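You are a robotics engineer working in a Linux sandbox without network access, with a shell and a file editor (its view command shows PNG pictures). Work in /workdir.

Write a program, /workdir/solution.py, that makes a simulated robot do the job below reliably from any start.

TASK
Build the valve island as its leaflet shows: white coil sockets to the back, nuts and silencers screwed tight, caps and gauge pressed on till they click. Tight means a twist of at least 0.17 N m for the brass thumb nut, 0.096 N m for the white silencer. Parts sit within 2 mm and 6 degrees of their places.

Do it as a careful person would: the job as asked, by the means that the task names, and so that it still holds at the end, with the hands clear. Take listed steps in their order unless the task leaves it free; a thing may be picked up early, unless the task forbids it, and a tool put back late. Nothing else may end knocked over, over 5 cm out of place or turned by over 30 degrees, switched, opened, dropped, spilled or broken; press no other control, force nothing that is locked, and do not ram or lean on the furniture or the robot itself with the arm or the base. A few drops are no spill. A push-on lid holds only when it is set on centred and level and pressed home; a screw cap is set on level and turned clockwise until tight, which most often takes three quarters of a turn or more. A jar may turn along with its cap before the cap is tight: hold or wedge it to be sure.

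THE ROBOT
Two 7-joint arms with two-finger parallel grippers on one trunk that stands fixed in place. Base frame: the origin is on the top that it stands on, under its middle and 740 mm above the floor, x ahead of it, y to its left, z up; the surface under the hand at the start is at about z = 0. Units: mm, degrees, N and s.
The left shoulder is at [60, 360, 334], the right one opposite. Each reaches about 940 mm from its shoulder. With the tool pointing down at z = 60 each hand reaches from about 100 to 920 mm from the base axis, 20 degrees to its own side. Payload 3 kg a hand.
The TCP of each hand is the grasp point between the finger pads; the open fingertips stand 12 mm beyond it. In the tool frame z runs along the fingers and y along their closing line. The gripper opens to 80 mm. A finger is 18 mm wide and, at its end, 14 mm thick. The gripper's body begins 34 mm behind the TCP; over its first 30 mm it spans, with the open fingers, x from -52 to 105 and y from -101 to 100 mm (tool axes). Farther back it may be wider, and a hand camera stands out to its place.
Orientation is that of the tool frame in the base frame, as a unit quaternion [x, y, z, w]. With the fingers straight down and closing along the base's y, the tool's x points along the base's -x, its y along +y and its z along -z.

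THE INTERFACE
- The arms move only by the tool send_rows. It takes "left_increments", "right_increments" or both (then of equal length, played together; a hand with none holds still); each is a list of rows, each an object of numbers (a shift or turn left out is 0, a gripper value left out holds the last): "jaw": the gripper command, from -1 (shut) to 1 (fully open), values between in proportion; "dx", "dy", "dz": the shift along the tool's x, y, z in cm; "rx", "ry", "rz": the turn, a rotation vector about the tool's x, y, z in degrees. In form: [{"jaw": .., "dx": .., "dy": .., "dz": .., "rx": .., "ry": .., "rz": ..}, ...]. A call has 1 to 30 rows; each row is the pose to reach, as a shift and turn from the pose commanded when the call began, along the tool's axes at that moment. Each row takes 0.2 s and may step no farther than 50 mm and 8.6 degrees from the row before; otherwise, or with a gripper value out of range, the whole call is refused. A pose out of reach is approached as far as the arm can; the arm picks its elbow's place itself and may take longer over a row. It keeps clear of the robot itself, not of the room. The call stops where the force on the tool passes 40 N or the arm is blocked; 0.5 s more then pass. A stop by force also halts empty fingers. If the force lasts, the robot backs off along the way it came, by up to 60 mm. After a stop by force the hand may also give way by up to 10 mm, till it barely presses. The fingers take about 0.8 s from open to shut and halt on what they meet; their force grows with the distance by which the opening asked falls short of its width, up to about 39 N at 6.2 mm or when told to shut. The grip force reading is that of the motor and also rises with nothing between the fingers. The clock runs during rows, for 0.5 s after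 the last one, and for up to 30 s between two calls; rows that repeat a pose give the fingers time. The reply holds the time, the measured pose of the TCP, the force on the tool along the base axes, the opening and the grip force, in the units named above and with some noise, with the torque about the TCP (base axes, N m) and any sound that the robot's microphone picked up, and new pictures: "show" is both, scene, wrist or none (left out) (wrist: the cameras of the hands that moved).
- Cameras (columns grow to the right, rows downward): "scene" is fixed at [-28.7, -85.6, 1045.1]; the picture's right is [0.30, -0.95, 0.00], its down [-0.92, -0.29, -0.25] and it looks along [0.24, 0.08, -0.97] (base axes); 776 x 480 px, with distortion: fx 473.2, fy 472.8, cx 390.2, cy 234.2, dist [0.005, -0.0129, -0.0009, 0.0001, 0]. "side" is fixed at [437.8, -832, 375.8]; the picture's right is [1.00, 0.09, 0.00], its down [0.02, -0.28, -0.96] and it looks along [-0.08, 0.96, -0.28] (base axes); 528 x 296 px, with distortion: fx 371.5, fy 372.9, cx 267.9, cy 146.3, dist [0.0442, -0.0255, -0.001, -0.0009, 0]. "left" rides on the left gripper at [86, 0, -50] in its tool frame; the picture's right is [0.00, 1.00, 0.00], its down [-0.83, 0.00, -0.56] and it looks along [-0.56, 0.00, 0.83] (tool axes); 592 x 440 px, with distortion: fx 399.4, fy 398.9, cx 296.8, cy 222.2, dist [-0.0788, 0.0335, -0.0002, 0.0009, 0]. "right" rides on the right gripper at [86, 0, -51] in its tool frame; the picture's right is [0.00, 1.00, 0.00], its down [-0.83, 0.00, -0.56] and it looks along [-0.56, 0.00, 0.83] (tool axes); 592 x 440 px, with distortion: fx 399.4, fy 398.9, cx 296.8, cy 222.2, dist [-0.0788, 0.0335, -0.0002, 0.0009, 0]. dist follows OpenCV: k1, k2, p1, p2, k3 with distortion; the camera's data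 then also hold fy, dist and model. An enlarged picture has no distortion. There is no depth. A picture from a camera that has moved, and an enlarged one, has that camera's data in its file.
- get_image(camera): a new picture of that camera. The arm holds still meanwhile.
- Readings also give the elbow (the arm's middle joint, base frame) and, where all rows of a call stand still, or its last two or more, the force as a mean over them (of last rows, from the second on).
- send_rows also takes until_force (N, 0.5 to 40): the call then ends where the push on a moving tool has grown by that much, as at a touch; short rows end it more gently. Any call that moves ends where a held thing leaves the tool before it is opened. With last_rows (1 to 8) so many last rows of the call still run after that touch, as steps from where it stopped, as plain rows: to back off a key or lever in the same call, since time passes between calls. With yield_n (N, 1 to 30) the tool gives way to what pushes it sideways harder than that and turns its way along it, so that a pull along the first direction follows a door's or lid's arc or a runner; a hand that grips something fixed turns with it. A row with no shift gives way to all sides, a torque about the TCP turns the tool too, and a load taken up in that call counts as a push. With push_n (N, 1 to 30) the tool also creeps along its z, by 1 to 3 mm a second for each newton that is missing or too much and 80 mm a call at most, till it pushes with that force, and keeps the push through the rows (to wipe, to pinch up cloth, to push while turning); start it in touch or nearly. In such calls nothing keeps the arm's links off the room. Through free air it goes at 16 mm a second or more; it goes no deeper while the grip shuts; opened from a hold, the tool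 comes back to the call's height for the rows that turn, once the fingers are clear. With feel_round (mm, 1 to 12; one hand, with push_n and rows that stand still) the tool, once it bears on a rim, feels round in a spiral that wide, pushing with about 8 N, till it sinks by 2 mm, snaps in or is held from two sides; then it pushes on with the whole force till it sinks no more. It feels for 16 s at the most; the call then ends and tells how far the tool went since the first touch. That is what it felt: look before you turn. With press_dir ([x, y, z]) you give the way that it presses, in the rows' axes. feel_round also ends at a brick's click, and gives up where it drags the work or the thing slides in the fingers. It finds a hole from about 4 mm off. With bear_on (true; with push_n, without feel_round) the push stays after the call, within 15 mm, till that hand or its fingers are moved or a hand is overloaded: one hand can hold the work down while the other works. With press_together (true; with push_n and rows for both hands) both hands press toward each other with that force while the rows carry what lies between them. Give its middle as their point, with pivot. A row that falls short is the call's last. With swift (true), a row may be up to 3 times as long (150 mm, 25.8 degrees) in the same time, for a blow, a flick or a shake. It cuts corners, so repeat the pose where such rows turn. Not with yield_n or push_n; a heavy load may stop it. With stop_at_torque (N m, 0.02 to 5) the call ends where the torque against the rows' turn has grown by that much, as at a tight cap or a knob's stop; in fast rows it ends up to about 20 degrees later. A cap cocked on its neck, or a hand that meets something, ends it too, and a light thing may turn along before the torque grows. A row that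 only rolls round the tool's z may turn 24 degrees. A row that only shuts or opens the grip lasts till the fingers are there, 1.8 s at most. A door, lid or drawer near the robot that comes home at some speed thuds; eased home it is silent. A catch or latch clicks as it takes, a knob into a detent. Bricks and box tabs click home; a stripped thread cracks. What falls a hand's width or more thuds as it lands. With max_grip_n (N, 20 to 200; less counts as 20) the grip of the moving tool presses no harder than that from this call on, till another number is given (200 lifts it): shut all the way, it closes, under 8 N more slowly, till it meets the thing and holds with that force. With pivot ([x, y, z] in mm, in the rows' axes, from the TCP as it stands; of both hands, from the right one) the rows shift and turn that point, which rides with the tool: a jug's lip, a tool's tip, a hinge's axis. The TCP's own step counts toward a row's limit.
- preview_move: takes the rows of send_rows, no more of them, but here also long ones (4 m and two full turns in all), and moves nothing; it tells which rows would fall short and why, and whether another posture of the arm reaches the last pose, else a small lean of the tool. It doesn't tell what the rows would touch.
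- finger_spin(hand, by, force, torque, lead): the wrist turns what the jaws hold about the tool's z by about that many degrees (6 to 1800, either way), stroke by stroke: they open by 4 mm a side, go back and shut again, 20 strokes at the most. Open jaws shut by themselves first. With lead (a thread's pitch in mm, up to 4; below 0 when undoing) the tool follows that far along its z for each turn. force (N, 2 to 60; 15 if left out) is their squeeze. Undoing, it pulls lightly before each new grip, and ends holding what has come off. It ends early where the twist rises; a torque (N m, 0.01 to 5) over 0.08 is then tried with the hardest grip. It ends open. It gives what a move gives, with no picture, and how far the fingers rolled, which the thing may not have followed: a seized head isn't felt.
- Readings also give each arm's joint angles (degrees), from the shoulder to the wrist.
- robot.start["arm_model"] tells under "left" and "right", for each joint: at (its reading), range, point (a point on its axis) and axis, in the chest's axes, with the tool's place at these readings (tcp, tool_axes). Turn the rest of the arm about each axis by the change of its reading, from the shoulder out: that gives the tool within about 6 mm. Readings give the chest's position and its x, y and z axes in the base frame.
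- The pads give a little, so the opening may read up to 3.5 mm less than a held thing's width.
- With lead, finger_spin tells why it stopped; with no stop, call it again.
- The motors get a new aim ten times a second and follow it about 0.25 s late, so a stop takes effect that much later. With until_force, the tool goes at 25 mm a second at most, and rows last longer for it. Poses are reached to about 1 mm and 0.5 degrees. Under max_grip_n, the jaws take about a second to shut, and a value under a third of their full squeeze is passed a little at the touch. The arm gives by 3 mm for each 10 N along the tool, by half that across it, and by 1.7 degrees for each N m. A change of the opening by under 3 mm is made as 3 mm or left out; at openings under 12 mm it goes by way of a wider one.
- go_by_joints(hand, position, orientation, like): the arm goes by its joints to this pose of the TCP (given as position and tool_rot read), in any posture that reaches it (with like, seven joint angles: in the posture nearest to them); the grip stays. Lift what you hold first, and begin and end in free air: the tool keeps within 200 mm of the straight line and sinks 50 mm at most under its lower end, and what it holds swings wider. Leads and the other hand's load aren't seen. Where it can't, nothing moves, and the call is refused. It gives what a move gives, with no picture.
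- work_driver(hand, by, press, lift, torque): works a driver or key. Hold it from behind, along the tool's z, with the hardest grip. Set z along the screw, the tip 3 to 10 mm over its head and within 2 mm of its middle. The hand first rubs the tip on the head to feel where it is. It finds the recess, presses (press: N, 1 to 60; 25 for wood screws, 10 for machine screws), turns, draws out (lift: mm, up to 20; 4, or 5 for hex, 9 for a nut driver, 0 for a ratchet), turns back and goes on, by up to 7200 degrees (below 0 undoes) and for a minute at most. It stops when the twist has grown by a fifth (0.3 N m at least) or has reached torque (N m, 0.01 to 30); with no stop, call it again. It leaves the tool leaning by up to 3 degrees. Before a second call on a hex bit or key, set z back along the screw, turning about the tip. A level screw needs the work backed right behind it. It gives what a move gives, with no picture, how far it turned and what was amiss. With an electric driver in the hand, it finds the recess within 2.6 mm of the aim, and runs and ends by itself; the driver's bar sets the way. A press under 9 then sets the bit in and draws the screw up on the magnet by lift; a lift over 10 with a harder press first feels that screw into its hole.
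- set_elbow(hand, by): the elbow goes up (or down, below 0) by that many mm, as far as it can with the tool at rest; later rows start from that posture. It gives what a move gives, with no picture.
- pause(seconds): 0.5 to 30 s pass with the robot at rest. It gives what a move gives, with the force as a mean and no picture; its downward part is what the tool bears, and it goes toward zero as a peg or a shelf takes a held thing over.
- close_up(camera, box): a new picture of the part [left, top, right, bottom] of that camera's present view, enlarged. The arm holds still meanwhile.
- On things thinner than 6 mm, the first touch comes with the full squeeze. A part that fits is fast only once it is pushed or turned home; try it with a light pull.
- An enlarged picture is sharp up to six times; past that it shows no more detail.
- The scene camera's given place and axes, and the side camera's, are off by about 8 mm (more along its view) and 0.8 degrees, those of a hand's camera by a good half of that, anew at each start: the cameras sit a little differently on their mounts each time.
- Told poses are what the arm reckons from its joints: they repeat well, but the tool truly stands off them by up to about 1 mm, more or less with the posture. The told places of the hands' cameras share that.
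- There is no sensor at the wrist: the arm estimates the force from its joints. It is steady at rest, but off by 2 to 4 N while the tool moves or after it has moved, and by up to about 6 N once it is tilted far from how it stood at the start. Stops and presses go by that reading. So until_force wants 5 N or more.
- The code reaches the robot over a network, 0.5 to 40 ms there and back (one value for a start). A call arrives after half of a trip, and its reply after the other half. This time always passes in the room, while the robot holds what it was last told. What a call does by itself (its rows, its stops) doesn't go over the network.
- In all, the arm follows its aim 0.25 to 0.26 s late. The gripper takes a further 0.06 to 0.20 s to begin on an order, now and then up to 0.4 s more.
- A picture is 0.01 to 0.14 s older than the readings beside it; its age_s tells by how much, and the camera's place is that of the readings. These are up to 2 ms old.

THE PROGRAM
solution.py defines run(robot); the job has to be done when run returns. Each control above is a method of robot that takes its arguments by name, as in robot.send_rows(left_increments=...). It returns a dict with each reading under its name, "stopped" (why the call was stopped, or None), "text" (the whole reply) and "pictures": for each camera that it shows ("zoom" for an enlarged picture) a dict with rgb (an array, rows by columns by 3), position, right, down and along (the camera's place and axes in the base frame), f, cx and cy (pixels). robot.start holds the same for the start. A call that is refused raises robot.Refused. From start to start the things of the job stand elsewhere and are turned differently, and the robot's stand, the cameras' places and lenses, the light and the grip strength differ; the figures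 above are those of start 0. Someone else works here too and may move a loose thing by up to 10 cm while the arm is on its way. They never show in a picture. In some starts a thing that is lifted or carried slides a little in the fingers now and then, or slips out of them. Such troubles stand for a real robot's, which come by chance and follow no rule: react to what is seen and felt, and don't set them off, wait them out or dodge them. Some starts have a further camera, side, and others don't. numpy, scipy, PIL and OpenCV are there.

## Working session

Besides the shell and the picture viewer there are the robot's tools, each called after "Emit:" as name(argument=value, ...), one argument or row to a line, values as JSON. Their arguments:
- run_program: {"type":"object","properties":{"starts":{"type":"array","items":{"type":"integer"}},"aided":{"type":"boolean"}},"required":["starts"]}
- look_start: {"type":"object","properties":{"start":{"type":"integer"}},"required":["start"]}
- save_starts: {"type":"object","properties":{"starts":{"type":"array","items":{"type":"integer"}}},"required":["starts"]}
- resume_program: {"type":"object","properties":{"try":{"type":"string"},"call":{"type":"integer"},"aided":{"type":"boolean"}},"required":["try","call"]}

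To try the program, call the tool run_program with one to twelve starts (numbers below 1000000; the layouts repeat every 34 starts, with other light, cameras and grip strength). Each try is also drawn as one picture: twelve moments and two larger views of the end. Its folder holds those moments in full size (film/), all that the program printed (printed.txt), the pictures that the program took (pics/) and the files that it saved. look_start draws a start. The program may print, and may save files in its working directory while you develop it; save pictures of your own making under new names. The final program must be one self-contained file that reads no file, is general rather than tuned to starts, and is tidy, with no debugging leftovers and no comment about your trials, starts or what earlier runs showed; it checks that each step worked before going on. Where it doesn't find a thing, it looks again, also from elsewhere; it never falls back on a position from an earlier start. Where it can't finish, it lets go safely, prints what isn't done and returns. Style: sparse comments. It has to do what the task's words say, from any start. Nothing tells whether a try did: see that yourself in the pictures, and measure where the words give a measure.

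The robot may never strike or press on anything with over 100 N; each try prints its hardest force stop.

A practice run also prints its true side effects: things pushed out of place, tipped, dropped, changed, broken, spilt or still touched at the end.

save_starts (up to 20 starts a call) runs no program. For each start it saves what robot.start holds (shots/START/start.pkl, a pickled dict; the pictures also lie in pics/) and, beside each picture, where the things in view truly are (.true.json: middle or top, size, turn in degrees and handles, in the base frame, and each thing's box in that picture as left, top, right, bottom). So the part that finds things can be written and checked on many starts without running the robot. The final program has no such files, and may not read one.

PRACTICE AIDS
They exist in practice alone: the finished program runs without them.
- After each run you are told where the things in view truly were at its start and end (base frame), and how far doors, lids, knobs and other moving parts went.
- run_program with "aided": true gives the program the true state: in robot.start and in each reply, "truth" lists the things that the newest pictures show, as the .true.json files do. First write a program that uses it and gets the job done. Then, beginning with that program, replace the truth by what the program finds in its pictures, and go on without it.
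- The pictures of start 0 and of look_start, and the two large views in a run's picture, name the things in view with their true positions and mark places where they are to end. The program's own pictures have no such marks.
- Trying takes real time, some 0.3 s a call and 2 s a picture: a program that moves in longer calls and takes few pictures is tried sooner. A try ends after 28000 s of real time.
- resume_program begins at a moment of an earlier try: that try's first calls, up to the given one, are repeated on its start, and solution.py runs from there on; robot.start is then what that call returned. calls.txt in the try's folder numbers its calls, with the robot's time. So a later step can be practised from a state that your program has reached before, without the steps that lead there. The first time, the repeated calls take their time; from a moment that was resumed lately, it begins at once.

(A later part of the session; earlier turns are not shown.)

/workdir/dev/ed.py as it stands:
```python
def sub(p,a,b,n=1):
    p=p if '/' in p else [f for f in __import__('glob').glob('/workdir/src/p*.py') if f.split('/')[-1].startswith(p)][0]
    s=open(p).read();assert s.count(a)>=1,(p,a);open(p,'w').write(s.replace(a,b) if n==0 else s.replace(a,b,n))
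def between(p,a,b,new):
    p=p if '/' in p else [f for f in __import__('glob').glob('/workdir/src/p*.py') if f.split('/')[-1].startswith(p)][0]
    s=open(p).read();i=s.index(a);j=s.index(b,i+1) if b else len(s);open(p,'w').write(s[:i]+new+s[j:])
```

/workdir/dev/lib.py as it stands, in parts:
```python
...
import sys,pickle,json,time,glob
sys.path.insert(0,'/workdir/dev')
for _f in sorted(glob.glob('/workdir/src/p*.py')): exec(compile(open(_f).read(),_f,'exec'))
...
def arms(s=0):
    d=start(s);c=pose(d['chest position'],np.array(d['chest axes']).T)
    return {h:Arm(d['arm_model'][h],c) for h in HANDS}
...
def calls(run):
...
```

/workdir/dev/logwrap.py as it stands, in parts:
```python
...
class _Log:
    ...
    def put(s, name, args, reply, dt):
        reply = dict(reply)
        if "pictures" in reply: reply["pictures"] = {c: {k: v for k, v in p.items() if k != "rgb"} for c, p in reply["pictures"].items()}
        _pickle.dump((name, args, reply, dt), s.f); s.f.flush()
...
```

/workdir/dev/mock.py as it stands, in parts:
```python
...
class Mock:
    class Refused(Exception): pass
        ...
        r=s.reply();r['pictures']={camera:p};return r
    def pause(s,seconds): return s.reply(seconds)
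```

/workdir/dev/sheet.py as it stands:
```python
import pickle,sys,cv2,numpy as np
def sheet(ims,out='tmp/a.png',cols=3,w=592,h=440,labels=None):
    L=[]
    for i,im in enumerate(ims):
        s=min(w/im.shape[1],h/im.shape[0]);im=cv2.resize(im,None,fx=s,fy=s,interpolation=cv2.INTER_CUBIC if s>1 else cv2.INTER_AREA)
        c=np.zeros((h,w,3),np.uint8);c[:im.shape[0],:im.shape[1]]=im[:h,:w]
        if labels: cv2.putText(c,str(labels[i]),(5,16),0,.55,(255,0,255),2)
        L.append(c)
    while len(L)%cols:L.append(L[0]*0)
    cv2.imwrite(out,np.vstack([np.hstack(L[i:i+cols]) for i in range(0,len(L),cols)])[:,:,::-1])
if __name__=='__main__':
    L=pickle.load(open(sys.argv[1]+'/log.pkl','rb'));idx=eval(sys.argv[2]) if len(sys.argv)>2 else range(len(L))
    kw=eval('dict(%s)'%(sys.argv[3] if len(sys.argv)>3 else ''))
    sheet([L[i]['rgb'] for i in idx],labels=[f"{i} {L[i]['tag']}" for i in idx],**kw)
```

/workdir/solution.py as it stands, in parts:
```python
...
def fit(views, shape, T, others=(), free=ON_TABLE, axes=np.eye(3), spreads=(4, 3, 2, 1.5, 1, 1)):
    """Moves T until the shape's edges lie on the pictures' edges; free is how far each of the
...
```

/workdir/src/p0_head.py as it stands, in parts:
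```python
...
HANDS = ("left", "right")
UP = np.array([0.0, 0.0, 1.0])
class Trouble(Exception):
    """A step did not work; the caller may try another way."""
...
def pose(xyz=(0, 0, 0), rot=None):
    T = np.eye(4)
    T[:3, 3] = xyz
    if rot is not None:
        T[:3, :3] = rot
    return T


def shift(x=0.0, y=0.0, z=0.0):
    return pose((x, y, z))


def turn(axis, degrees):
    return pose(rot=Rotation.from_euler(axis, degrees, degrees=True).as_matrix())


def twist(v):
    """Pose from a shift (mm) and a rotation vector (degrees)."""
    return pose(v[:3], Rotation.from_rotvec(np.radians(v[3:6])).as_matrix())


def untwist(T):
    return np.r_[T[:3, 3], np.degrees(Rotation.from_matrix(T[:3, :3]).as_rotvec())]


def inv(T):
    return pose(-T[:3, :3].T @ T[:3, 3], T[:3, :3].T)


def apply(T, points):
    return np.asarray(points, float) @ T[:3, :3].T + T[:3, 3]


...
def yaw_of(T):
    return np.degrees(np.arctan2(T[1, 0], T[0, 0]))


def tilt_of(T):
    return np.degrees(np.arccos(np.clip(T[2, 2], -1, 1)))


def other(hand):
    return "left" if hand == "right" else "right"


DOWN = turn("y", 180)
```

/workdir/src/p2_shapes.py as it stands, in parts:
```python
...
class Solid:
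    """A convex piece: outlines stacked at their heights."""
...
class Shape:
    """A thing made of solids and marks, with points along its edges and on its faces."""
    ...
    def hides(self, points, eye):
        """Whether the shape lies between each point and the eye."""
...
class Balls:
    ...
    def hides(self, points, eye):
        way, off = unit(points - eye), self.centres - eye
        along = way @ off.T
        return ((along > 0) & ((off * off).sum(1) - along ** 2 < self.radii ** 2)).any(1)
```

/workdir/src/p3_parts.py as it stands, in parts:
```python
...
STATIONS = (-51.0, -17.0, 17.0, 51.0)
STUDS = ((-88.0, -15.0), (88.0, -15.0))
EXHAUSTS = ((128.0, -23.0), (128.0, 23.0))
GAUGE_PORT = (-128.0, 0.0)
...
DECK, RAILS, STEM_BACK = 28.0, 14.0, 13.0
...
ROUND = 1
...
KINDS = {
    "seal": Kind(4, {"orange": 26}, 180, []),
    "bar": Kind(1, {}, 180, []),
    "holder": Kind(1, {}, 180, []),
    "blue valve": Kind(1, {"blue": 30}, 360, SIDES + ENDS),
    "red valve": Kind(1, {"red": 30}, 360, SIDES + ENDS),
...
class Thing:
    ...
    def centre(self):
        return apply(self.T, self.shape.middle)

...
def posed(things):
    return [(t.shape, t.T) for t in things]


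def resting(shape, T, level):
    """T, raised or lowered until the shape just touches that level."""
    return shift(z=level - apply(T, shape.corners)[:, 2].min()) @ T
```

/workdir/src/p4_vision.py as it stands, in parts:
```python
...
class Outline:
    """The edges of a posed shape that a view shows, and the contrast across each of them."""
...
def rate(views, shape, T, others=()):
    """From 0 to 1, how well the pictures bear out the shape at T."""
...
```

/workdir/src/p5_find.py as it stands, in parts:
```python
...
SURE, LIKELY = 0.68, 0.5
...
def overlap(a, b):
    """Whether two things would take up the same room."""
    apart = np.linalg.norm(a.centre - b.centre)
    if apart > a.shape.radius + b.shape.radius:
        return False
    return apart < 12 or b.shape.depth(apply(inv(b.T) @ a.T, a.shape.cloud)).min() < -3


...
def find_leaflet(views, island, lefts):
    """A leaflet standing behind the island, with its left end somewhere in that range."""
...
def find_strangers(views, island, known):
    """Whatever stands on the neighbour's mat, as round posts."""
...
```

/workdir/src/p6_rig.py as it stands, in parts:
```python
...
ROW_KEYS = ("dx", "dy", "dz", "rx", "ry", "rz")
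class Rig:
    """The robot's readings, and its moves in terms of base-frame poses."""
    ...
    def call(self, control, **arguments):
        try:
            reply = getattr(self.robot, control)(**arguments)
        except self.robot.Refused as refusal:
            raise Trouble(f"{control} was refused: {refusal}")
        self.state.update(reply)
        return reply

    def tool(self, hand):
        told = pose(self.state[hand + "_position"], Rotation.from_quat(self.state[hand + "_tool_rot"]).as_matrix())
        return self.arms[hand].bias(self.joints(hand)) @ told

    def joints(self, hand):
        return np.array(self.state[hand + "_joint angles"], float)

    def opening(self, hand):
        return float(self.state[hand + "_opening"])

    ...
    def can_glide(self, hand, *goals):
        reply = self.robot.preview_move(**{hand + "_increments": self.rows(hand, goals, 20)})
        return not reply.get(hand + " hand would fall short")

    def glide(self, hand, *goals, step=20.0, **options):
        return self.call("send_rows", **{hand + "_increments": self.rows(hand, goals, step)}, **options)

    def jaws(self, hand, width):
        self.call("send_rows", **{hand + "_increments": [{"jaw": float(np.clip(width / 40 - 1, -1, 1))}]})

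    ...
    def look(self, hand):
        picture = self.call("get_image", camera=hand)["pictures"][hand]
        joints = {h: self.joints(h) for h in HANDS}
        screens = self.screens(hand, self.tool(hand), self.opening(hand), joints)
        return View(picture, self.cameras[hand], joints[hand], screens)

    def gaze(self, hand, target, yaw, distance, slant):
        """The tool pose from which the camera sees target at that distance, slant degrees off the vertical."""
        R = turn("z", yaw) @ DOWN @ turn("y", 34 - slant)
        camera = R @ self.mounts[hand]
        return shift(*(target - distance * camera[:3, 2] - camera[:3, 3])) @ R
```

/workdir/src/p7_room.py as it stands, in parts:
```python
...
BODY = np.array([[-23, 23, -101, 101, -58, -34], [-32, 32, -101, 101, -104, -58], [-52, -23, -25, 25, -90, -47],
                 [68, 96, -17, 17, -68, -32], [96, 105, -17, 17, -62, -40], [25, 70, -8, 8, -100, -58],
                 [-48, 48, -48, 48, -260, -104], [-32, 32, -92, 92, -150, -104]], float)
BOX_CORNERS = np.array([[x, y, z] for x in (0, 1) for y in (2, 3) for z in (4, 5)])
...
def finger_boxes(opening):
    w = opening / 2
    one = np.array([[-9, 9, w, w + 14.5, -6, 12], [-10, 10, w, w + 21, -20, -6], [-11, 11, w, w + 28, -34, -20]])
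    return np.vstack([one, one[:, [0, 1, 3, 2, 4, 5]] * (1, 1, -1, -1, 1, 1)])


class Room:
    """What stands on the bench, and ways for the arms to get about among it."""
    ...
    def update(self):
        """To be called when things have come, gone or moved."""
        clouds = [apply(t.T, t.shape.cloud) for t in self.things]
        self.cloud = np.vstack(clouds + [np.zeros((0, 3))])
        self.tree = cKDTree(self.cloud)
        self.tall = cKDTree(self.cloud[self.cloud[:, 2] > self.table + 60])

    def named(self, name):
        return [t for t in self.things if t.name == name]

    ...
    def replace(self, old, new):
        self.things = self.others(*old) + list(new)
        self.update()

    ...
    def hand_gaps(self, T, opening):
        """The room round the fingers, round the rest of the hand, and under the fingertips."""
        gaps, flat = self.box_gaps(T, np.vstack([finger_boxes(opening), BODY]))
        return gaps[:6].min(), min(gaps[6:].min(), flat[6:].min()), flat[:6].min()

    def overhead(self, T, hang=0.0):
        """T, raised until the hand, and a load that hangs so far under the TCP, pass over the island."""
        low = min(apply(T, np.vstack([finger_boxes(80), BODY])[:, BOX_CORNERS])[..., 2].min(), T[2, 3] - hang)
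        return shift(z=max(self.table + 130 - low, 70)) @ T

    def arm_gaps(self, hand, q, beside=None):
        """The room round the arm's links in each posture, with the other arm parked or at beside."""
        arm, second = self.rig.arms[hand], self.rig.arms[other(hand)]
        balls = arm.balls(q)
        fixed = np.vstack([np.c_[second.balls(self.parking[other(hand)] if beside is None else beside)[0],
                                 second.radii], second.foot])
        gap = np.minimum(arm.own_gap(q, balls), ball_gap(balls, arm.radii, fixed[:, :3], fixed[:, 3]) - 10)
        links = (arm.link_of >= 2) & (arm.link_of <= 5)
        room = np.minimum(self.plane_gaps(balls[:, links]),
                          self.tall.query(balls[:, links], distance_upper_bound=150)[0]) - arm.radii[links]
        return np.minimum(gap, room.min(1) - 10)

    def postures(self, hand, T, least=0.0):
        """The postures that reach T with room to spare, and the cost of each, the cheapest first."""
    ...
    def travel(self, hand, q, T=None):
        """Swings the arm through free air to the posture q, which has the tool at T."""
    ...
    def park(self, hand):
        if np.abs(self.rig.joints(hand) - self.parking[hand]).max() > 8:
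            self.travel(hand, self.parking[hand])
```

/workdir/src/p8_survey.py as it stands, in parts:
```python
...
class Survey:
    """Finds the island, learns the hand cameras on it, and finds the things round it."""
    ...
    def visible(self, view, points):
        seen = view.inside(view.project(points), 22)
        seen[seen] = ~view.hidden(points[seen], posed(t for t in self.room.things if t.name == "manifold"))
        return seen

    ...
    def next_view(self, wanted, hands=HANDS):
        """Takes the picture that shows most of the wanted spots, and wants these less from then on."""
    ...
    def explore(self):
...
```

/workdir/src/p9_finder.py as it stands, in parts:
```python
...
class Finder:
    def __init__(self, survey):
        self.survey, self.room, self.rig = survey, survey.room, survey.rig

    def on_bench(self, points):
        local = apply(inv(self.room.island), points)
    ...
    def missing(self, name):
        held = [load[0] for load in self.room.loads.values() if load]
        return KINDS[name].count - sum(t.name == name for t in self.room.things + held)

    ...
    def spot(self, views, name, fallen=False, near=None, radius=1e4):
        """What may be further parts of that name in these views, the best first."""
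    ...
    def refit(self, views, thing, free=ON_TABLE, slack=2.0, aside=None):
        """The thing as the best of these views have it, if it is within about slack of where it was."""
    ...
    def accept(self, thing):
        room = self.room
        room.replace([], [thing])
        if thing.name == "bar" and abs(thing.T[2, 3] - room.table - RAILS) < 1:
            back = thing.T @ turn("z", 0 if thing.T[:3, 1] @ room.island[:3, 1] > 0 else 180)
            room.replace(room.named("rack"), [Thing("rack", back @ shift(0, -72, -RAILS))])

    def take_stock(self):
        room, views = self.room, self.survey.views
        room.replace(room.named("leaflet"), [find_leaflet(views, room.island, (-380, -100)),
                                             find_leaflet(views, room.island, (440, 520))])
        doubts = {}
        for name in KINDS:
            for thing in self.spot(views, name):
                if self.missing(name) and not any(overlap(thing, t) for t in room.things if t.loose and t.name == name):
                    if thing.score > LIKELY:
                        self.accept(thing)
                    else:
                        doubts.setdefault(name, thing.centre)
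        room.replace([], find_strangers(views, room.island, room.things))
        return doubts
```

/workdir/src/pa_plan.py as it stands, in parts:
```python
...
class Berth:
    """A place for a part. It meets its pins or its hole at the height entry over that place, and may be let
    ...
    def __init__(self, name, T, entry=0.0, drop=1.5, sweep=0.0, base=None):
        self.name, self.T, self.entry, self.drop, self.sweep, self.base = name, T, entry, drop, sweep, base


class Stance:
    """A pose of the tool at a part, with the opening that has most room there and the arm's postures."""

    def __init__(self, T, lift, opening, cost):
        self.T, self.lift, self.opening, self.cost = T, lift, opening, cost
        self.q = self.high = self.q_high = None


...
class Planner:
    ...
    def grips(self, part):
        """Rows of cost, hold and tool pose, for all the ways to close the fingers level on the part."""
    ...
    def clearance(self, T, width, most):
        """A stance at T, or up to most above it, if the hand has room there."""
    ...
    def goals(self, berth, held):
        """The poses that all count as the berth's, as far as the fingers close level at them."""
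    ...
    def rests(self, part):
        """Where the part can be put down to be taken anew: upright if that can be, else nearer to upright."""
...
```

```bash
cd /workdir && python3 - <<'E'
import sys; sys.path.insert(0,'/workdir/dev')
from ed import *
between('p7','    def overhead(self','    def arm_gaps(self','''    def overhead(self, T, hang=0.0, least=70.0):
        """T, raised until the hand, and a load that hangs so far under the TCP, pass over the island."""
        low = min(apply(T, np.vstack([finger_boxes(80), BODY])[:, BOX_CORNERS])[..., 2].min(), T[2, 3] - hang)
        return shift(z=max(self.table + 130 - low, least)) @ T

''')
between('p9','    def take_stock(self','','''    def convincing(self, thing):
        return thing.score > (0.62 if "black" in KINDS[thing.name].patches else LIKELY)

    def take_stock(self):
        room, views = self.room, self.survey.views
        room.replace(room.named("leaflet"), [find_leaflet(views, room.island, (-380, -100)),
                                             find_leaflet(views, room.island, (440, 520))])
        doubts = {}
        for name in KINDS:
            for thing in self.spot(views, name):
                if self.missing(name) and not any(overlap(thing, t) for t in room.named(name)):
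                    if self.convincing(thing):
                        self.accept(thing)
                    else:
                        doubts.setdefault(name, thing.centre)
        for name in KINDS:
            while self.missing(name) and self.search(name, doubts.pop(name, None), fallen=False):
                pass
        room.replace([], find_strangers(views, room.island, room.things))

    def close_look(self, point):
        """A near view of that point, from whichever hand has an easy way to it."""
        room, rig, options = self.room, self.rig, []
        for hand, yaw, slant in itertools.product(HANDS, range(0, 360, 30), (10, 30)):
            T = rig.gaze(hand, point, yaw, 240, slant)
            q, cost = room.postures(hand, T, 10)
            eye = apply(T @ rig.mounts[hand], (0, 0, 0))
            if len(q) and min(room.hand_gaps(T, 80)) > 20:
                blocked = any(t.shape.hides(apply(inv(t.T), [point + 15 * UP]), apply(inv(t.T), eye))[0]
                              for t in room.things)
                options.append((cost[0] + 10 * blocked + np.abs(q[0] - rig.joints(hand)).max() / 40, hand, T, q[0]))
        for _, hand, T, q in sorted(options, key=lambda o: o[0])[:4]:
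            try:
                room.park(other(hand))
                room.travel(hand, q, T)
                return rig.look(hand)
            except Trouble:
                continue
        return None

    def search(self, name, near=None, fallen=True):
        """Looks about, round near first, until a further part of that name is found."""
        spots, views, tried = self.survey.spots, [], []
        wanted = np.ones(len(spots))
        for view in self.survey.views if near is None else ():
            wanted[self.survey.visible(view, spots)] *= 0.6
        if near is not None:
            wanted += 60 * np.exp(-0.5 * (np.linalg.norm(spots - near, axis=1) / 70) ** 2)
        for _ in range(12):
            views.append(self.survey.next_view(wanted))
            for lying in (False, True)[:1 + fallen]:
                hints = [t for t in self.spot(views[-2:], name, lying) if t.score > 0.33]
                for hint in hints[:2]:
                    if all(np.linalg.norm(hint.centre - p) > 15 for p in tried):
                        tried.append(hint.centre)
                        view = self.close_look(hint.centre)
                        found = self.spot([view], name, fallen, hint.centre, 45) if view else [hint]
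                        if found and self.convincing(found[0]):
                            self.accept(found[0])
                            return found[0]
        return None

    def confirm(self, view, part):
        """Brings the part and its loose neighbours up to date from a near view; those not there are lost."""
        room, lost = self.room, []
        near = [t for t in room.others(part) if t.loose and np.linalg.norm(t.centre - part.centre) < 130]
        for thing in [part] + near:
            if thing is part or Outline(view, thing.shape, thing.T, posed(room.others(thing))).share > 0.7:
                seen = self.refit([view], thing, slack=3.0)
                if self.convincing(seen):
                    thing.T, thing.score = seen.T, seen.score
                elif thing is part or seen.score < 0.2:
                    lost.append(thing)
        room.replace(lost, [])
        self.lost += lost
        if part in lost:
            found = self.spot([view], part.name, True, part.centre, 130)
            if found and self.convincing(found[0]):
                self.lost.remove(part)
                self.accept(found[0])
        if lost:
            raise Trouble(f"the {lost[0].name} is not where it was")

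    def find_lost(self):
        while self.lost:
            thing = self.lost.pop(0)
            if self.missing(thing.name):
                self.search(thing.name, thing.centre)

    def in_hand(self, view, hand, round_hold):
        """The pose of the load in the tool's axes as this view has it, and how well that is borne out."""
        (part, held), tool = self.room.loads[hand], self.rig.tool(hand)
        spin = 4 if round_hold and KINDS[part.name].period != ROUND else 0.3
        T = fit([view], part.shape, tool @ held, (), (1, 1, 0.25, 0.3, 1.5, spin), tool[:3, :3], (6, 4, 3, 2, 1.5, 1))
        return inv(tool) @ T, rate([view], part.shape, T)

    def drift(self, view, berth, load=()):
        """What takes the berth from where it is thought to be to where this view has it."""
        base = berth.base
        if base is None:
            return np.eye(4)
        group = [t for t in self.room.things if t.fitted and base.name == "manifold"]
        others = posed(self.room.others(base, *group)) + list(load)
        free = (1, 1, 0.25, 0.03, 0.03, 0.25) if base.name == "manifold" else (3, 3, 0.25, 0.03, 0.03, 2)
        T = fit([view], base.shape, base.T, others, free, spreads=(4, 3, 2, 1.5, 1), riders=posed(group))
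        return T @ inv(base.T)
''')
sub('p9','''survey, survey.room, survey.rig
''','''survey, survey.room, survey.rig
        self.lost = []
''')
E
cat > src/pb_work.py <<'E'


# ---------------------------------------------------------------- handling the parts

TOUCH = 9.0


class Worker:
    def __init__(self, finder):
        self.finder, self.room, self.rig = finder, finder.room, finder.rig
        self.planner, self.hold = Planner(self.room), None

    def rise(self, hand, least=0.0):
        T, load = self.rig.tool(hand), self.room.loads[hand]
        hang = T[2, 3] - apply(T @ load[1], load[0].shape.corners)[:, 2].min() if load else 0.0
        high = self.room.overhead(T, hang, least)
        if high[2, 3] > T[2, 3] + 3:
            self.rig.glide(hand, shift(z=3) @ T, high)

    def lower(self, hand, *goals, force=TOUCH):
        """Goes gently through the goals; gives how far above the last one the tool was stopped."""
        self.rig.glide(hand, *goals, step=2.5, until_force=force)
        return (self.rig.tool(hand) - goals[-1])[2, 3]

    def go_over(self, hand, stance):
        self.room.park(other(hand))
        try:
            self.room.travel(hand, stance.q_high, stance.high)
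            self.check_load(hand)
            if not self.rig.can_glide(hand, stance.T):
                raise Trouble("the arm cannot go down there")
        except Trouble:
            self.check_load(hand)
            self.planner.failed.append((hand, stance.T))
            raise

    def grips_load(self, hand):
        return -4.5 < self.rig.opening(hand) - self.hold[2] < 2.5

    def check_load(self, hand):
        load = self.room.loads[hand]
        if load and self.rig.opening(hand) < 2.5:
            part, self.room.loads[hand] = load[0], None
            part.T = self.rig.tool(hand) @ load[1]
            self.finder.lost.append(part)
            raise Trouble(f"the {part.name} slipped out of the fingers")

    def pick(self, plan):
        rig, room, hand, part, stance = self.rig, self.room, plan.hand, plan.part, plan.pick
        self.hold, before = plan.hold, part.T
        rig.jaws(hand, stance.opening)
        self.go_over(hand, stance)
        rig.glide(hand, shift(z=45) @ stance.T @ shift(z=-30))
        self.finder.confirm(rig.look(hand), part)
        T = part.T @ inv(before) @ stance.T
        if KINDS[part.name].period == ROUND and abs(before[2, 2]) > 0.97:
            T = shift(*(part.T - before)[:3, 3]) @ stance.T
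        fresh = self.planner.clearance(T, plan.hold[2], 1.0)
        if fresh is None:
            raise Trouble(f"no room for the fingers at the {part.name}")
        if fresh.opening != stance.opening:
            rig.jaws(hand, fresh.opening)
        if self.lower(hand, shift(z=40) @ fresh.T, fresh.T) > 2:
            self.planner.failed.append((hand, T))
            raise Trouble(f"the hand met something at the {part.name}")
        rig.jaws(hand, 0)
        if not self.grips_load(hand):
            rig.jaws(hand, fresh.opening)
            self.planner.failed.append((hand, T))
            raise Trouble(f"the {part.name} was not gripped")
        held = inv(rig.tool(hand)) @ part.T
        held[1, 3] -= apply(held, plan.hold[0])[1]
        room.loads[hand] = (part, held)
        room.replace([part], [])
        self.rise(hand, 40)
        self.check_load(hand)

    def aim(self, hand, berth, goal):
        """Looks at load and berth together; gives the tool's pose with the load at goal, and a stance for it."""
        part = self.room.loads[hand][0]
        view = self.rig.look(hand)
        held, score = self.finder.in_hand(view, hand, self.hold[1] is None)
        self.room.loads[hand] = (part, held)
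        drift = self.finder.drift(view, berth, [(part.shape, self.rig.tool(hand) @ held)])
        stance = self.planner.clearance(goal @ inv(held), self.hold[2], berth.drop + 1)
        if stance is None:
            raise Trouble(f"the {part.name} does not sit well in the fingers")
        return drift @ goal @ inv(held), stance

    def place(self, hand, berth):
        rig, room = self.rig, self.room
        part, held = room.loads[hand]
        self.planner.memo = {}
        _, goal, stance = self.planner.put(hand, held, self.hold[2], berth)
        if stance is None:
            raise Trouble(f"no way to set the {part.name} down")
        self.go_over(hand, stance)
        hover = shift(z=berth.entry + 12) @ goal @ inv(held)
        if rig.tool(hand)[2, 3] > hover[2, 3] + 25:
            rig.glide(hand, shift(z=20) @ hover)
        self.lower(hand, hover)
        for _ in range(3):
            self.check_load(hand)
            T, stance = self.aim(hand, berth, goal)
            self.lower(hand, shift(z=berth.entry + 3) @ T)
            if berth.insert(self, hand, T, stance):
                break
            rig.glide(hand, shift(z=berth.entry + 12) @ T, step=8)
        else:
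            raise Trouble(f"the {part.name} does not go in")
        rig.jaws(hand, stance.opening)
        part.T, room.loads[hand] = goal, None
        room.replace([], [part])
        berth.finish(self, hand, T, stance)
        rig.glide(hand, shift(z=45) @ T, shift(z=45) @ T @ shift(z=-30), step=12)
        return part

    def verify(self, hand, part, berth):
        view = self.rig.look(hand)
        drift = self.finder.drift(view, berth, [(part.shape, part.T)])
        spin = 0.01 if KINDS[part.name].period == ROUND else 4
        seen = self.finder.refit([view], Thing(part.name, drift @ part.T), (1, 1, 1, 2, 2, spin), aside=part)
        return untwist(inv(drift @ part.T) @ seen.T), seen.score

    def move(self, plan):
        self.pick(plan)
        part = self.place(plan.hand, plan.berth)
        self.verify(plan.hand, part, plan.berth)
        self.rise(plan.hand)
        return part

    def put_aside(self, hand):
        """Sets the load down wherever it can stand."""
        part, held = self.room.loads[hand]
        part.T = self.rig.tool(hand) @ held
        for berth in self.planner.rests(part):
            try:
                self.rise(hand)
                self.place(hand, berth)
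                return
            except Trouble:
                if self.room.loads[hand] is None:
                    return
        raise Trouble(f"no place to put the {part.name} down")

    def recover(self):
        for hand in HANDS:
            if self.room.loads[hand]:
                self.put_aside(hand)
            self.rise(hand)

    def choose(self, berth):
        """A plan for the handiest part of the berth's kind: to the berth, or else to a better place to take it."""
        planner = self.planner
        self.finder.find_lost()
        parts = [t for t in self.room.named(berth.name) if t.loose]
        if not parts:
            parts = [self.finder.search(berth.name)]
            if parts[0] is None:
                return None
        plans = [plan for part in parts if (plan := planner.plan(part, berth))]
        if plans:
            return min(plans, key=lambda plan: plan.cost)
        for part in parts:
            for rest in planner.rests(part):
                if plan := planner.plan(part, rest):
                    return plan
        return None

    def fit_part(self, berth):
        for _ in range(10):
            try:
                plan = self.choose(berth)
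                if plan is None:
                    return False
                part = self.move(plan)
                if plan.berth is berth:
                    part.fitted = True
                    return True
            except Trouble as trouble:
                print(f"{berth.name}: {trouble}")
                self.recover()
        return False
E
cat > src/pc_job.py <<'E'


# ---------------------------------------------------------------- the job

class PressFit(Berth):
    def insert(self, worker, hand, T, stance):
        worker.lower(hand, shift(z=-12) @ T, force=7)
        worker.rig.call("pause", seconds=0.5)
        worker.lower(hand, shift(z=-12) @ worker.rig.tool(hand), force=30)
        worker.rig.call("pause", seconds=0.5)
        worker.rig.glide(hand, shift(z=6) @ worker.rig.tool(hand), step=2)
        return True


class Thread(Berth):
    def __init__(self, name, T, entry, sweep, torque, base):
        super().__init__(name, T, entry, 0.0, sweep, base=base)
        self.torque = torque

    def insert(self, worker, hand, T, stance):
        rig = worker.rig
        worker.lower(hand, T, force=7)
        rig.call("pause", seconds=0.5)
        for _ in range(14 if self.name == "silencer" else 6):
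            start = rig.tool(hand)
            reply = rig.call("finger_spin", hand=hand, by=self.sweep if self.name == "silencer" else 360, force=20,
                             torque=self.torque, lead=1.5)
            end = rig.tool(hand)
            rig.glide(hand, pose(end[:3, 3], start[:3, :3]))
            rig.look(hand)
            if abs(float(rig.state.get("rolled", 1e3))) < 0 or "tight" in reply["text"] or "twist" in reply["text"]:
                break
        return True


def leaflet_steps(room):
    island, base = room.island, room.named("manifold")[0]
    at = lambda u, v, z: island @ shift(u, v, z)
    valves = dict(zip(("blue valve", "red valve", "block", "green valve"), STATIONS))
    stems = [u for name, u in valves.items() if name != "block"]
    steps = [Berth("seal", at(u, 0, 0), 12, 7, base=base) for u in STATIONS]
    # The block has no stem to take it by, so it goes in while its neighbours' stems are not yet in the way.
    steps += [Berth(name, at(valves[name], 0, 5), 7, base=base) for name in sorted(valves, key="block".__ne__)]
    steps += [Berth("bar", at(0, STUDS[0][1], 37), 18.5, 3, base=base)]
    steps += [Thread("nut", at(*stud, 45), 10.5, 90, 0.25, base) for stud in STUDS]
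    steps += [Berth("coil", at(u, STEM_BACK, 37), 37, 3, base=base) for u in stems]
    steps += [PressFit("cap", at(u, STEM_BACK, 65), 9, 0, base=base) for u in stems]
    steps += [Thread("silencer", at(*port, 0), 8, 75, 0.14, base) for port in EXHAUSTS]
    return steps + [PressFit("gauge", at(*GAUGE_PORT, -10), 10, 0, base=base)]


def build(worker, steps):
    while steps and worker.fit_part(steps[0]):
        steps.pop(0)


def run(robot):
    room = Room(Rig(robot))
    survey = Survey(room)
    worker, steps = Worker(Finder(survey)), None
    try:
        survey.explore()
        worker.finder.take_stock()
        steps = leaflet_steps(room)
        build(worker, steps)
        for hand in HANDS:
            room.park(hand)
    except Trouble as trouble:
        print(f"Stopped: {trouble}")
    if steps is None or steps:
        print("Not done:", "everything" if steps is None else ", ".join(step.name for step in steps))
E
python3 - <<'E'
import sys; sys.path.insert(0,'/workdir/dev')
from ed import *
sub('pa','''drop, sweep, base
''','''drop, sweep, base

    def insert(self, worker, hand, T, stance):
        """Brings the load home, or to where it is let go; T is the tool's pose with the load at home."""
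        worker.lower(hand, shift(z=stance.lift or -0.5) @ T)
        return (worker.rig.tool(hand) - T)[2, 3] < stance.lift + 1.5

    def finish(self, worker, hand, T, stance):
        pass
''')
E
python3 - <<'E'
import sys; sys.path.insert(0,'/workdir/dev')
from lib import *
L=calls('005_start10') if os.path.exists('/workdir/runs/005_start10/calls.pkl') else calls('006_start0')
for n,a,r,dt in L:
    if n=='go_by_joints': print({k:(v if k not in('text',) else v[:900]) for k,v in r.items()}); break
for n,a,r,dt in L:
    if n=='preview_move': print(r); break
E
```

```text
{'stopped': None, 'text': 'time_s: 2.9\nleft_position: [481.9, 274.5, 365.1]\nleft_tool_rot: [0.0, 1.0, 0.0, 0.0]\nleft_wrist_force: [-0.1, -0.6, -0.2]\nleft_wrist_torque: [0.15, -0.01, 0.04]\nleft_opening: 80.0\nleft_gripper_force: 0.1\nleft_joint angles: [6.5, -21.9, 4.5, 136.6, 1.8, 65.3, 9.9]\nleft_elbow: [18.1, 357.9, 658.1]\nright_position: [498.1, -373.4, 446.9]\nright_tool_rot: [0.003, 1.0, -0.01, 0.003]\nright_wrist_force: [1.1, -0.5, 0.3]\nright_wrist_torque: [-0.03, 0.06, -0.02]\nright_opening: 80.0\nright_gripper_force: 0.0\nright_joint angles: [-3.4, -22.4, 1.8, 125.1, -0.5, 76.8, -1.3]\nright_elbow: [16.2, -354.9, 658.0]\nchest position: [-0.1, -0.1, 334.1]\nchest axes: [[1.0, -0.0003, 0.0], [0.0003, 1.0, 0.0], [0.0, 0.0, 1.0]]', 'time_s': 2.9, 'left_position': [481.9, 274.5, 365.1], 'left_tool_rot': [0.0, 1.0, 0.0, 0.0], 'left_wrist_force': [-0.1, -0.6, -0.2], 'left_wrist_torque': [0.15, -0.01, 0.04], 'left_opening': 80.0, 'left_gripper_force': 0.1, 'left_joint angles': [6.5, -21.9, 4.5, 136.6, 1.8, 65.3, 9.9], 'left_elbow': [18.1, 357.9, 658.1], 'right_position': [498.1, -373.4, 446.9], 'right_tool_rot': [0.003, 1.0, -0.01, 0.003], 'right_wrist_force': [1.1, -0.5, 0.3], 'right_wrist_torque':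 [-0.03, 0.06, -0.02], 'right_opening': 80.0, 'right_gripper_force': 0.0, 'right_joint angles': [-3.4, -22.4, 1.8, 125.1, -0.5, 76.8, -1.3], 'right_elbow': [16.2, -354.9, 658.0], 'chest position': [-0.1, -0.1, 334.1], 'chest axes': [[1.0, -0.0003, 0.0], [0.0003, 1.0, 0.0], [0.0, 0.0, 1.0]], 'pictures': {}}
{'stopped': None, 'text': "left hand would fall short: row 1 (row 1: the arm would meet the robot's body; short by 423.0 mm and 46.0 degrees; no clear posture reaches the last pose from here)", 'left hand would fall short': "row 1 (row 1: the arm would meet the robot's body; short by 423.0 mm and 46.0 degrees; no clear posture reaches the last pose from here)", 'pictures': {}}
```

```bash
cd /workdir && python3 - <<'E'
import sys; sys.path.insert(0,'/workdir/dev')
from ed import *
sub('/workdir/dev/mock.py',"    def pause(s,seconds): return s.reply(seconds)\n",'''    def pause(s,seconds): return s.reply(seconds)
    def hit(s,h,what):
        T=s.T[h];B=np.vstack([finger_boxes(s.op[h]+1.5),BODY])
        for t in s.things:
            if s.held[h] and t is s.held[h][0]: continue
            if np.linalg.norm(t.centre-T[:3,3])>t.shape.radius+300: continue
            p=apply(inv(T)@t.T,t.shape.cloud)
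            for i,b in enumerate(B):
                if (np.maximum(b[::2]-p,p-b[1::2]).max(1)<-.5).any(): s.hits.append((s.n,what,t.name,i));return
    def grip(s,h,w):
        T=s.T[h]
        if s.held[h] and w>s.op[h]:
            t=s.held[h][0];s.held[h]=None
            if tilt_of(t.T)<6:
                lv=[z for z in (0,15,28,33,65,73,93) if -13<t.T[2,3]-z<8]
                t.T=shift(*t.T[:2,3],min(lv,key=lambda z:abs(t.T[2,3]-z-1)) if lv else t.T[2,3])@turn('z',yaw_of(t.T))
            else: t.T=resting(t.shape,t.T,0)
        elif not s.held[h] and w<s.op[h]:
            for t in s.things:
                if t.name not in KINDS: continue
                p=apply(inv(T)@t.T,t.shape.cloud);p=p[(abs(p[:,0])<9)&(p[:,2]<12)&(p[:,2]>-8)&(abs(p[:,1])<s.op[h]/2+1)]
                if len(p) and np.ptp(p[:,1])>w:
                    s.held[h]=(t,shift(y=-(p[:,1].max()+p[:,1].min())/2)@inv(T)@t.T);w=np.ptp(p[:,1])-.8;break
        s.op[h]=w
    def send_rows(s,left_increments=None,right_increments=None,**k):
        h,rows=('left',left_increments) if left_increments else ('right',right_increments);T0=s.T[h];assert len(rows)<=30
        last=np.zeros(6)
        for i,r in enumerate(rows):
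            v=np.array([r.get(x,0) for x in ROW_KEYS])*(10,10,10,1,1,1);d=untwist(inv(twist(last))@twist(v));last=v
            if np.linalg.norm(d[:3])>50 or np.linalg.norm(d[3:])>(24.01 if np.linalg.norm(d[:5])<1e-6 else 8.6): raise s.Refused('row too long')
            if (i%5==4 or i==len(rows)-1) and v.any():
                if not s.put(h,T0@twist(v),s.q[h]): s.hits.append((s.n,'short'))
            if 'jaw' in r: s.grip(h,40*(r['jaw']+1))
        s.hit(h,'rows');return s.reply(.2*len(rows)+.5)
    def finger_spin(s,hand,by,**k):
        if s.held[hand]: s.grip(hand,s.op[hand]+8)
        r=s.reply(3);r['text']='tight';return r
''')
E
cat > dev/logwrap.py <<'E'


import pickle as _pickle, time as _time, traceback as _tb
_LOG = None
def _dbg(*a):
    with open("dbg.txt", "a") as f: print(_LOG.n if _LOG else "", *[np.round(x, 2) if isinstance(x, (float, np.ndarray)) else x for x in a], file=f)
class _Log:
    def __init__(s, robot):
        s.r, s.Refused, s.start, s.n = robot, robot.Refused, robot.start, 0
        s.f = open("calls.pkl", "wb"); s.put("start", {}, robot.start, 0)
    def put(s, name, args, reply, dt):
        reply = dict(reply)
        if "pictures" in reply: reply["pictures"] = {c: {k: v for k, v in p.items() if k != "rgb"} for c, p in reply["pictures"].items()}
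        _pickle.dump((name, args, reply, dt), s.f); s.f.flush()
    def __getattr__(s, name):
        def f(**k):
            t = _time.time(); s.n += 1
            try: r = getattr(s.r, name)(**k)
            except s.Refused as e:
                s.put(name, k, {"refused": str(e)}, _time.time() - t); raise
            s.put(name, k, r, _time.time() - t); return r
        return f
def _state(room):
    rig = room.rig
    th = lambda t: (t.name, t.T, t.score, t.fitted, [s.corners for s in t.shape.solids] if t.name == "strangers" else None)
    return dict(n=_LOG.n, island=room.island, things=[th(t) for t in room.things], loads={h: l and (th(l[0]), l[1]) for h, l in room.loads.items()},
                cams={h: (c.fix, c.mat, c.arm.errors) for h, c in rig.cameras.items()})
def _spy(cls, name, before=None, after=None):
    f = getattr(cls, name, None)
    if f is None: return
    def g(s, *a, **k):
        x = before(s, *a, **k) if before else None
        r = f(s, *a, **k)
        if after: after(s, r, x, *a, **k)
        return r
    setattr(cls, name, g)
def _save(room, tag):
    with open("states.pkl", "ab") as f: _pickle.dump({**_state(room), "tag": tag}, f)
def _look(s, hand): _save(_ROOM[0], "look")
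_ROOM = []
_spy(Room, "__init__", None, lambda s, r, x, rig: _ROOM.append(s))
_spy(Rig, "look", lambda s, hand: _ROOM[-1].island is not None and _save(_ROOM[-1], "look"))
_spy(Worker, "fit_part", lambda s, b: (_save(s.room, "step"), _dbg("STEP", b.name, "t", s.rig.state["time_s"])))
_spy(Worker, "move", lambda s, p: _dbg(" plan", p.hand, "at", p.part.centre.round(), "tilt", round(tilt_of(p.part.T)), "slant", round(tilt_of(p.pick.T @ DOWN)), round(tilt_of(p.place.T @ DOWN)), "w", p.hold[2], p.pick.opening, "lift", p.pick.lift, p.place.lift, "cost", p.cost, "to", p.berth.base.name if p.berth.base else p.berth.T[:3, 3].round()))
_spy(Finder, "confirm", lambda s, v, p: p.T, lambda s, r, x, v, p: _dbg("  confirm", untwist(inv(x) @ p.T)[[0, 1, 5]], p.score))
_spy(Finder, "in_hand", lambda s, v, h, *a: s.room.loads[h][1], lambda s, r, x, v, h, *a: _dbg("  in_hand", np.r_[apply(r[0], s.room.loads[h][0].shape.middle) - apply(x, s.room.loads[h][0].shape.middle), untwist(r[0] @ inv(x))[3:]], r[1], "op", s.rig.opening(h)))
_spy(Finder, "drift", None, lambda s, r, x, v, b, *a: _dbg("  drift", untwist(inv(b.T) @ r @ b.T)))
_spy(Finder, "search", lambda s, *a, **k: _dbg(" search", *a), lambda s, r, x, *a, **k: _dbg(" found", *((r.centre.round(), round(tilt_of(r.T)), r.score) if r else [None])))
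_spy(Worker, "verify", None, lambda s, r, x, *a: _dbg("  verify", *(r if isinstance(r, tuple) else [r])))
_spy(Worker, "lower", None, lambda s, r, x, *a, **k: s.rig.state["stopped"] and _dbg("  stop", r))
_spy(Trouble, "__init__", lambda s, *a: _dbg("  TROUBLE", *a))
_run = run
def run(robot):
    global _LOG
    t, c = _time.time(), _time.process_time()
    _LOG = _Log(robot)
    try: _run(_LOG)
    except Exception: print(_tb.format_exc()[-900:])
    print("wall", round(_time.time() - t), "cpu", round(_time.process_time() - c))
E
cat > dev/t6.py <<'E'
"""Whole program on the mock."""
from mock import *
os.makedirs('/workdir/tmp/m',exist_ok=True)
exec(compile(open('/workdir/dev/logwrap.py').read(),'logwrap','exec'))
for n in eval(sys.argv[1]):
    d=f'/workdir/tmp/m/{n}';os.makedirs(d,exist_ok=True);os.chdir(d);os.system('rm -f dbg.txt states.pkl')
    m=Mock(n);run(m);print(n,'calls',m.n,'pics',m.pics,'t',round(m.t),'hits',m.hits[:8],flush=True)
E
timeout 560 python3 -u dev/t6.py "[10]"; cat tmp/m/10/dbg.txt | head -120
```

```text
Not done: cap, silencer, silencer, gauge
wall 98 cpu 98
10 calls 395 pics 71 t 562 hits [(362, 'rows', 'coil', 0), (364, 'rows', 'bar', 0), (366, 'rows', 'coil', 0), (367, 'rows', 'coil', 3), (385, 'rows', 'coil', 0), (387, 'rows', 'bar', 0), (389, 'rows', 'coil', 0), (390, 'rows', 'coil', 3)]
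67  search green valve [114.91  45.7   34.55]
71  found [124.  47.  35.] 0 0.88
71 STEP seal t 86.88
71  plan right at [386. 225.  17.] tilt 0 slant 0 0 w 52 66 lift 0.0 3.0 cost 7.3 to manifold
76   confirm [0.15 0.07 0.6 ] 0.94
85   in_hand [ 0.02  0.03 -0.18 -0.02 -0.41 -0.02] 0.74 op 51.22
85   drift [ 0.02 -0.   -0.12 -0.   -0.    0.01]
90   drift [-0.04 -0.   -0.01 -0.    0.01  0.01]
90   verify [ 1.42  0.24  2.59  1.38 -1.91  1.02] 0.8
91 STEP seal t 113.14
91  plan right at [395. 174.  17.] tilt 0 slant 10 10 w 52 66 lift 0.0 5.0 cost 9.47 to manifold
97   confirm [ 0.05  0.   -0.14] 0.95
105   in_hand [ 0.23  0.02 -0.27  0.04 -0.28 -0.06] 0.57 op 51.22
105   drift [-0.01 -0.04 -0.09  0.   -0.    0.02]
110   drift [-0.02 -0.01  0.11  0.   -0.    0.02]
110   verify [ 0.84  0.18  3.21  1.04 -1.61  0.81] 0.89
111 STEP seal t 139.05
111  plan right at [377. 277.  17.] tilt 0 slant 10 10 w 52 66 lift 0.0 5.0 cost 11.31 to manifold
117   confirm [-0.24 -0.01 -0.12] 0.95
126   in_hand [ 0.23  0.01 -0.27 -0.03 -0.19  0.01] 0.56 op 51.22
126   drift [-0.03 -0.03 -0.08 -0.   -0.02  0.02]
131   drift [ 0.02 -0.    0.08 -0.    0.   -0.01]
131   verify [ 0.94  0.13  3.22  0.82 -1.89  0.59] 0.86
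132 STEP seal t 164.58
132  plan right at [368. 328.  17.] tilt 0 slant 10 10 w 52 66 lift 0.0 5.0 cost 11.05 to manifold
138   confirm [-0.16 -0.02 -0.25] 0.94
147   in_hand [ 0.15  0.01 -0.23 -0.   -0.21 -0.  ] 0.52 op 51.24
147   drift [-0.02 -0.02 -0.08 -0.   -0.   -0.01]
152   drift [ 0.01  0.   -0.09 -0.    0.   -0.02]
152   verify [ 0.98  0.19  3.2   0.8  -2.52  0.4 ] 0.84
153 STEP block t 191.99
153  plan left at [161. 301.  16.] tilt 0 slant 50 50 w 22 36 lift 0.0 0.0 cost 34.92 to manifold
163   confirm [ 0.22  0.17 -0.08] 0.96
173   in_hand [ 0.12 -0.07 -0.02  0.01  0.3  -0.01] 0.71 op 21.24
173   drift [-0.05 -0.39  0.05 -0.    0.    0.16]
178   drift [-0.02 -0.08  0.14 -0.    0.    0.  ]
178   verify [ 0.07  0.08  0.64 -0.06 -0.06  0.33] 0.97
179 STEP blue valve t 226.37
179  plan right at [244. 323.  35.] tilt 0 slant 0 0 w 9 23 lift 0.0 0.0 cost 5.8 to manifold
187   confirm [ 0.1   0.74 -0.1 ] 0.91
196   in_hand [ 0.32 -0.02 -0.38  0.07  0.11 -0.06] 0.95 op 8.2
196   drift [-0.04  0.02 -0.19  0.01  0.   -0.02]
201   drift [-0.14  0.09 -0.19  0.   -0.   -0.01]
201   verify [ 0.02  0.07  0.26 -0.08  0.02  0.11] 0.9
201 STEP red valve t 256.69
201  plan left at [314. 496.  35.] tilt 0 slant 10 10 w 9 23 lift 0.0 0.0 cost 13.02 to manifold
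209   confirm [0.36 0.11 0.33] 0.91
222   in_hand [ 0.08 -0.04 -0.2   0.03  0.38  0.01] 0.97 op 7.9
222   drift [ 0.02 -0.01 -0.1  -0.01 -0.   -0.01]
227   drift [-0.01  0.06 -0.15 -0.   -0.01 -0.  ]
227   verify [ 0.1  -0.03  0.25 -0.02 -0.02  0.2 ] 0.91
227 STEP green valve t 292.14
227  plan right at [124.  47.  35.] tilt 0 slant 0 0 w 9 23 lift 0.0 0.0 cost 6.55 to manifold
235   confirm [ 0.35 -0.19  0.07] 0.89
243   in_hand [ 0.28  0.   -0.31  0.08 -0.08  0.09] 0.89 op 7.9
243   drift [ 0.01  0.01 -0.04 -0.    0.   -0.07]
248   drift [-0.   -0.01 -0.02 -0.01 -0.   -0.05]
248   verify [-0.21  0.29  0.36  0.19  0.27  0.12] 0.87
248 STEP bar t 319.56
248  plan right at [450. 263.  18.] tilt 0 slant 0 0 w 16 30 lift 0.0 0.0 cost 7.44 to manifold
254   confirm [-0.08 -0.02  0.06] 0.97
263   in_hand [-0.    0.03  0.02  0.   -0.46  0.09] 0.5 op 15.21
263   drift [-0.11  0.05  0.02 -0.    0.   -0.04]
268   drift [-0.1   0.03  0.16 -0.01  0.01 -0.04]
268   verify [-0.25 -0.03  0.72  0.08  0.41  0.1 ] 0.86
268 STEP nut t 347.6
268  plan right at [431.  56.   8.] tilt 0 slant 0 0 w 24.5 38.5 lift 0.0 0.0 cost 2.79 to manifold
276   confirm [ 0.13 -0.29 -3.04] 0.92
284   in_hand [-0.22  0.07 -0.15  0.   -0.4  -0.  ] 0.85 op 23.66
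284   drift [ 0.01  0.04  0.06 -0.   -0.02  0.01]
293   drift [ 0.01  0.05  0.2  -0.   -0.    0.02]
293   verify [-0.58 -0.53  0.13 -0.38 -0.26  0.  ] 0.96
293 STEP nut t 380.09
293  plan left at [ 250. -320.    8.] tilt 0 slant 0 0 w 24.5 38.5 lift 0.0 0.0 cost 3.74 to manifold
301   confirm [-0.28 -0.01  0.02] 0.94
310   in_hand [ 0.04 -0.   -0.13 -0.   -0.38 -0.  ] 0.9 op 23.68
310   drift [-0.12 -0.05  0.03 -0.01 -0.   -0.03]
319   drift [-0.11 -0.06  0.13 -0.01 -0.01 -0.04]
319   verify [ 0.38  0.27  0.12 -0.13  0.28 -0.  ] 0.97
319 STEP coil t 412.85
319  plan left at [ 223. -170.   14.] tilt 0 slant 0 0 w 33 47 lift 0.0 0.0 cost 6.8 to manifold
324   confirm [-0.14 -0.05 -0.06] 0.95
331   in_hand [ 0.22 -0.    0.04  0.01 -0.03  0.06] 0.97 op 32.23
331   drift [ 0.47  0.16 -0.   -0.01  0.01  0.03]
336   drift [ 0.41  0.09 -0.27 -0.    0.02  0.03]
336   verify [ 0.23 -0.01  0.41 -0.16 -0.09 -0.05] 0.93
336 STEP coil t 436.13
336  plan left at [ 276. -140.   14.] tilt 0 slant 0 0 w 33 42 lift 0.0 0.0 cost 6.81 to manifold
341   confirm [ 0.15  0.09 -0.23] 0.96
352   in_hand [ 0.15 -0.06  0.04  0.04  0.07 -0.03] 0.91 op 32.23
352   drift [ 0.    0.12 -0.04 -0.01 -0.01 -0.  ]
357   drift [-0.02  0.08 -0.06 -0.   -0.    0.03]
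357   verify [-0.11 -0.    0.3  -0.12  0.15  0.03] 0.77
357 STEP coil t 466.52
357  plan left at [ 344. -322.   14.] tilt 0 slant 0 0 w 22 36 lift 0.0 0.0 cost 7.53 to manifold
364   confirm [-0.03 -0.01  0.32] 0.95
372   in_hand [ 0.26 -0.01  0.05 -0.03  0.05  0.08] 0.84 op 21.26
372   drift [-0.09  0.13  0.09 -0.01  0.   -0.02]
377   drift [-0.15  0.06  0.05 -0.   -0.01 -0.03]
377   verify [ 0.09  0.31  0.47  0.64 -0.13  0.15] 0.92
377 STEP cap t 494.59
377  plan left at [ 259. -273.    7.] tilt 0 slant 0 0 w 18 32 lift 0.0 0.0 cost 6.16 to manifold
382   confirm [-0.16  0.09 -1.35] 0.77
391   in_hand [ 0.24 -0.09 -0.   -0.02 -0.41  0.  ] 0.78 op 17.08
391   drift [-0.3   0.1  -0.12 -0.01 -0.04  0.01]
400   drift [-0.24  0.05 -0.06 -0.   -0.02  0.05]
400   verify [-0.15  0.64 -0.3  -0.46  0.1  -0.  ] 0.04
400 STEP cap t 524.95
400  plan right at [ 432. -353.    7.] tilt 0 slant 10 10 w 18 32 lift 1.0 0.0 cost 8.97 to manifold
407   confirm [ 0.24 -0.29  8.87] 0.77
416   in_hand [ 0.23 -0.07 -0.    0.   -0.16  0.  ] 0.85 op 17.1
416   drift [-0.1   0.09  0.18  0.01 -0.   -0.24]
425   drift [-0.07  0.06  0.06  0.   -0.01 -0.05]
425   verify [ 0.04 -0.17  0.08  0.08  0.07 -0.  ] 0.05
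425 STEP cap t 559.03
```

```bash
cd /workdir && cat >> dev/lib.py <<'E'
def states(d):
    out=[]
    with open(d+'/states.pkl','rb') as f:
        while True:
            try: out.append(pickle.load(f))
            except Exception: return out
def restore(room,st):
    def th(name,T,score,fitted,solids):
        shape=None
        if solids: shape=Shape([Solid([(c[c[:,2]==z,:2],z) for z in np.unique(c[:,2])]) for c in solids],(),3.)
        t=Thing(name,T,score,shape);t.fitted=fitted;return t
    room.island=st['island'];room.table=room.island[2,3]-DECK;room.things=[th(*t) for t in st['things']];room.update()
    room.loads={h:l and (th(*l[0]),l[1]) for h,l in st['loads'].items()}
    for h,(fix,mat,err) in st['cams'].items(): c=room.rig.cameras[h];c.fix,c.mat,c.arm.errors=fix,mat,err
E
cat > /tmp/a.py <<'E'
import sys;sys.path.insert(0,'/workdir/dev')
from mock import *
S=[s for s in states('/workdir/tmp/m/10') if s['tag']=='step']
room=Room(Rig(Mock(10)));restore(room,S[-1]);P=Planner(room)
for t in room.things: print(t.name,t.centre.round(),t.fitted,end=' | ')
part=[t for t in room.named('cap') if t.loose][0]
n=0
for base,hold,T in P.grips(part):
    c=P.clearance(T,18,5)
    if c:
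        n+=1
        if n<12: print(base,round(yaw_of(T)),c.cost,[room.arm_gaps(h,room.rig.arms[h].postures(c.T,6.)).max().round() if len(room.rig.arms[h].postures(c.T,6.)) else None for h in HANDS])
print(n)
restore(room,S[1]);b=leaflet_steps(room)[1];part=[t for t in room.named('seal') if t.loose][0];P.memo={}
for base,hold,T in P.grips(part)[:12]:
    for h in HANDS:
        s=P.stance(h,T,hold[2],5.,0)
        if s:
            c,g,pl=P.put(h,inv(s.T)@part.T,hold[2],b);print(base,hold[2],h,round(yaw_of(T)),round(s.cost,1),round(c,1),pl and pl.q.round())
E
python3 /tmp/a.py
```

```text
manifold [293.  30.  42.] False | fittings [293.  30.  11.] False | leaflet [605.  30. 129.] False | leaflet [ 603. -652.  128.] False | rack [406. 255.   7.] False | holder [ 380. -266.    8.] False | cap [346. -13.   7.] False | silencer [388. -78.   9.] False | silencer [ 380. -266.   27.] False | gauge [ 513. -324.   18.] False | seal [293.  81.  31.] True | seal [293.  47.  31.] True | seal [293.  13.  31.] True | seal [293. -21.  31.] True | block [293.  13.  49.] True | blue valve [293.  80.  68.] True | red valve [293.  46.  68.] True | green valve [293. -22.  68.] True | bar [278.  29.  69.] True | nut [278. 117.  81.] True | nut [278. -59.  80.] True | coil [310.  81.  79.] True | coil [310.  47.  79.] True | coil [310. -21.  79.] True | cap [306.  80. 100.] True | cap [306.  47. 100.] True | 0
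0.0 52 right -80 0.6 inf None
0.0 52 left 100 2.4 inf None
0.0 52 right 100 3.4 inf None
2.0 52 left -80 2.6 inf None
2.0 52 right -80 0.7 inf None
2.0 52 right -80 0.6 6.3 [ 71.  24.  -9. 136.  -2.  30. -26.]
2.0 52 right 100 3.5 inf None
2.0 52 left 100 1.9 7.8 [ 63.  16.  -8. 151.  -9.  22. -26.]
2.0 52 right 100 3.5 6.3 [ 71.  24.  -9. 136.  -2.  30. -26.]
2.0 22 left -170 4.0 inf None
2.0 22 right -170 2.1 inf None
2.0 22 left 10 3.9 inf None
2.0 22 right 10 2.1 inf None
4.0 52 left -80 3.5 inf None
4.0 52 right -80 2.0 inf None
4.0 52 right -80 0.7 inf None
4.0 52 right 100 7.3 inf None
4.0 52 right 100 2.0 inf None
```

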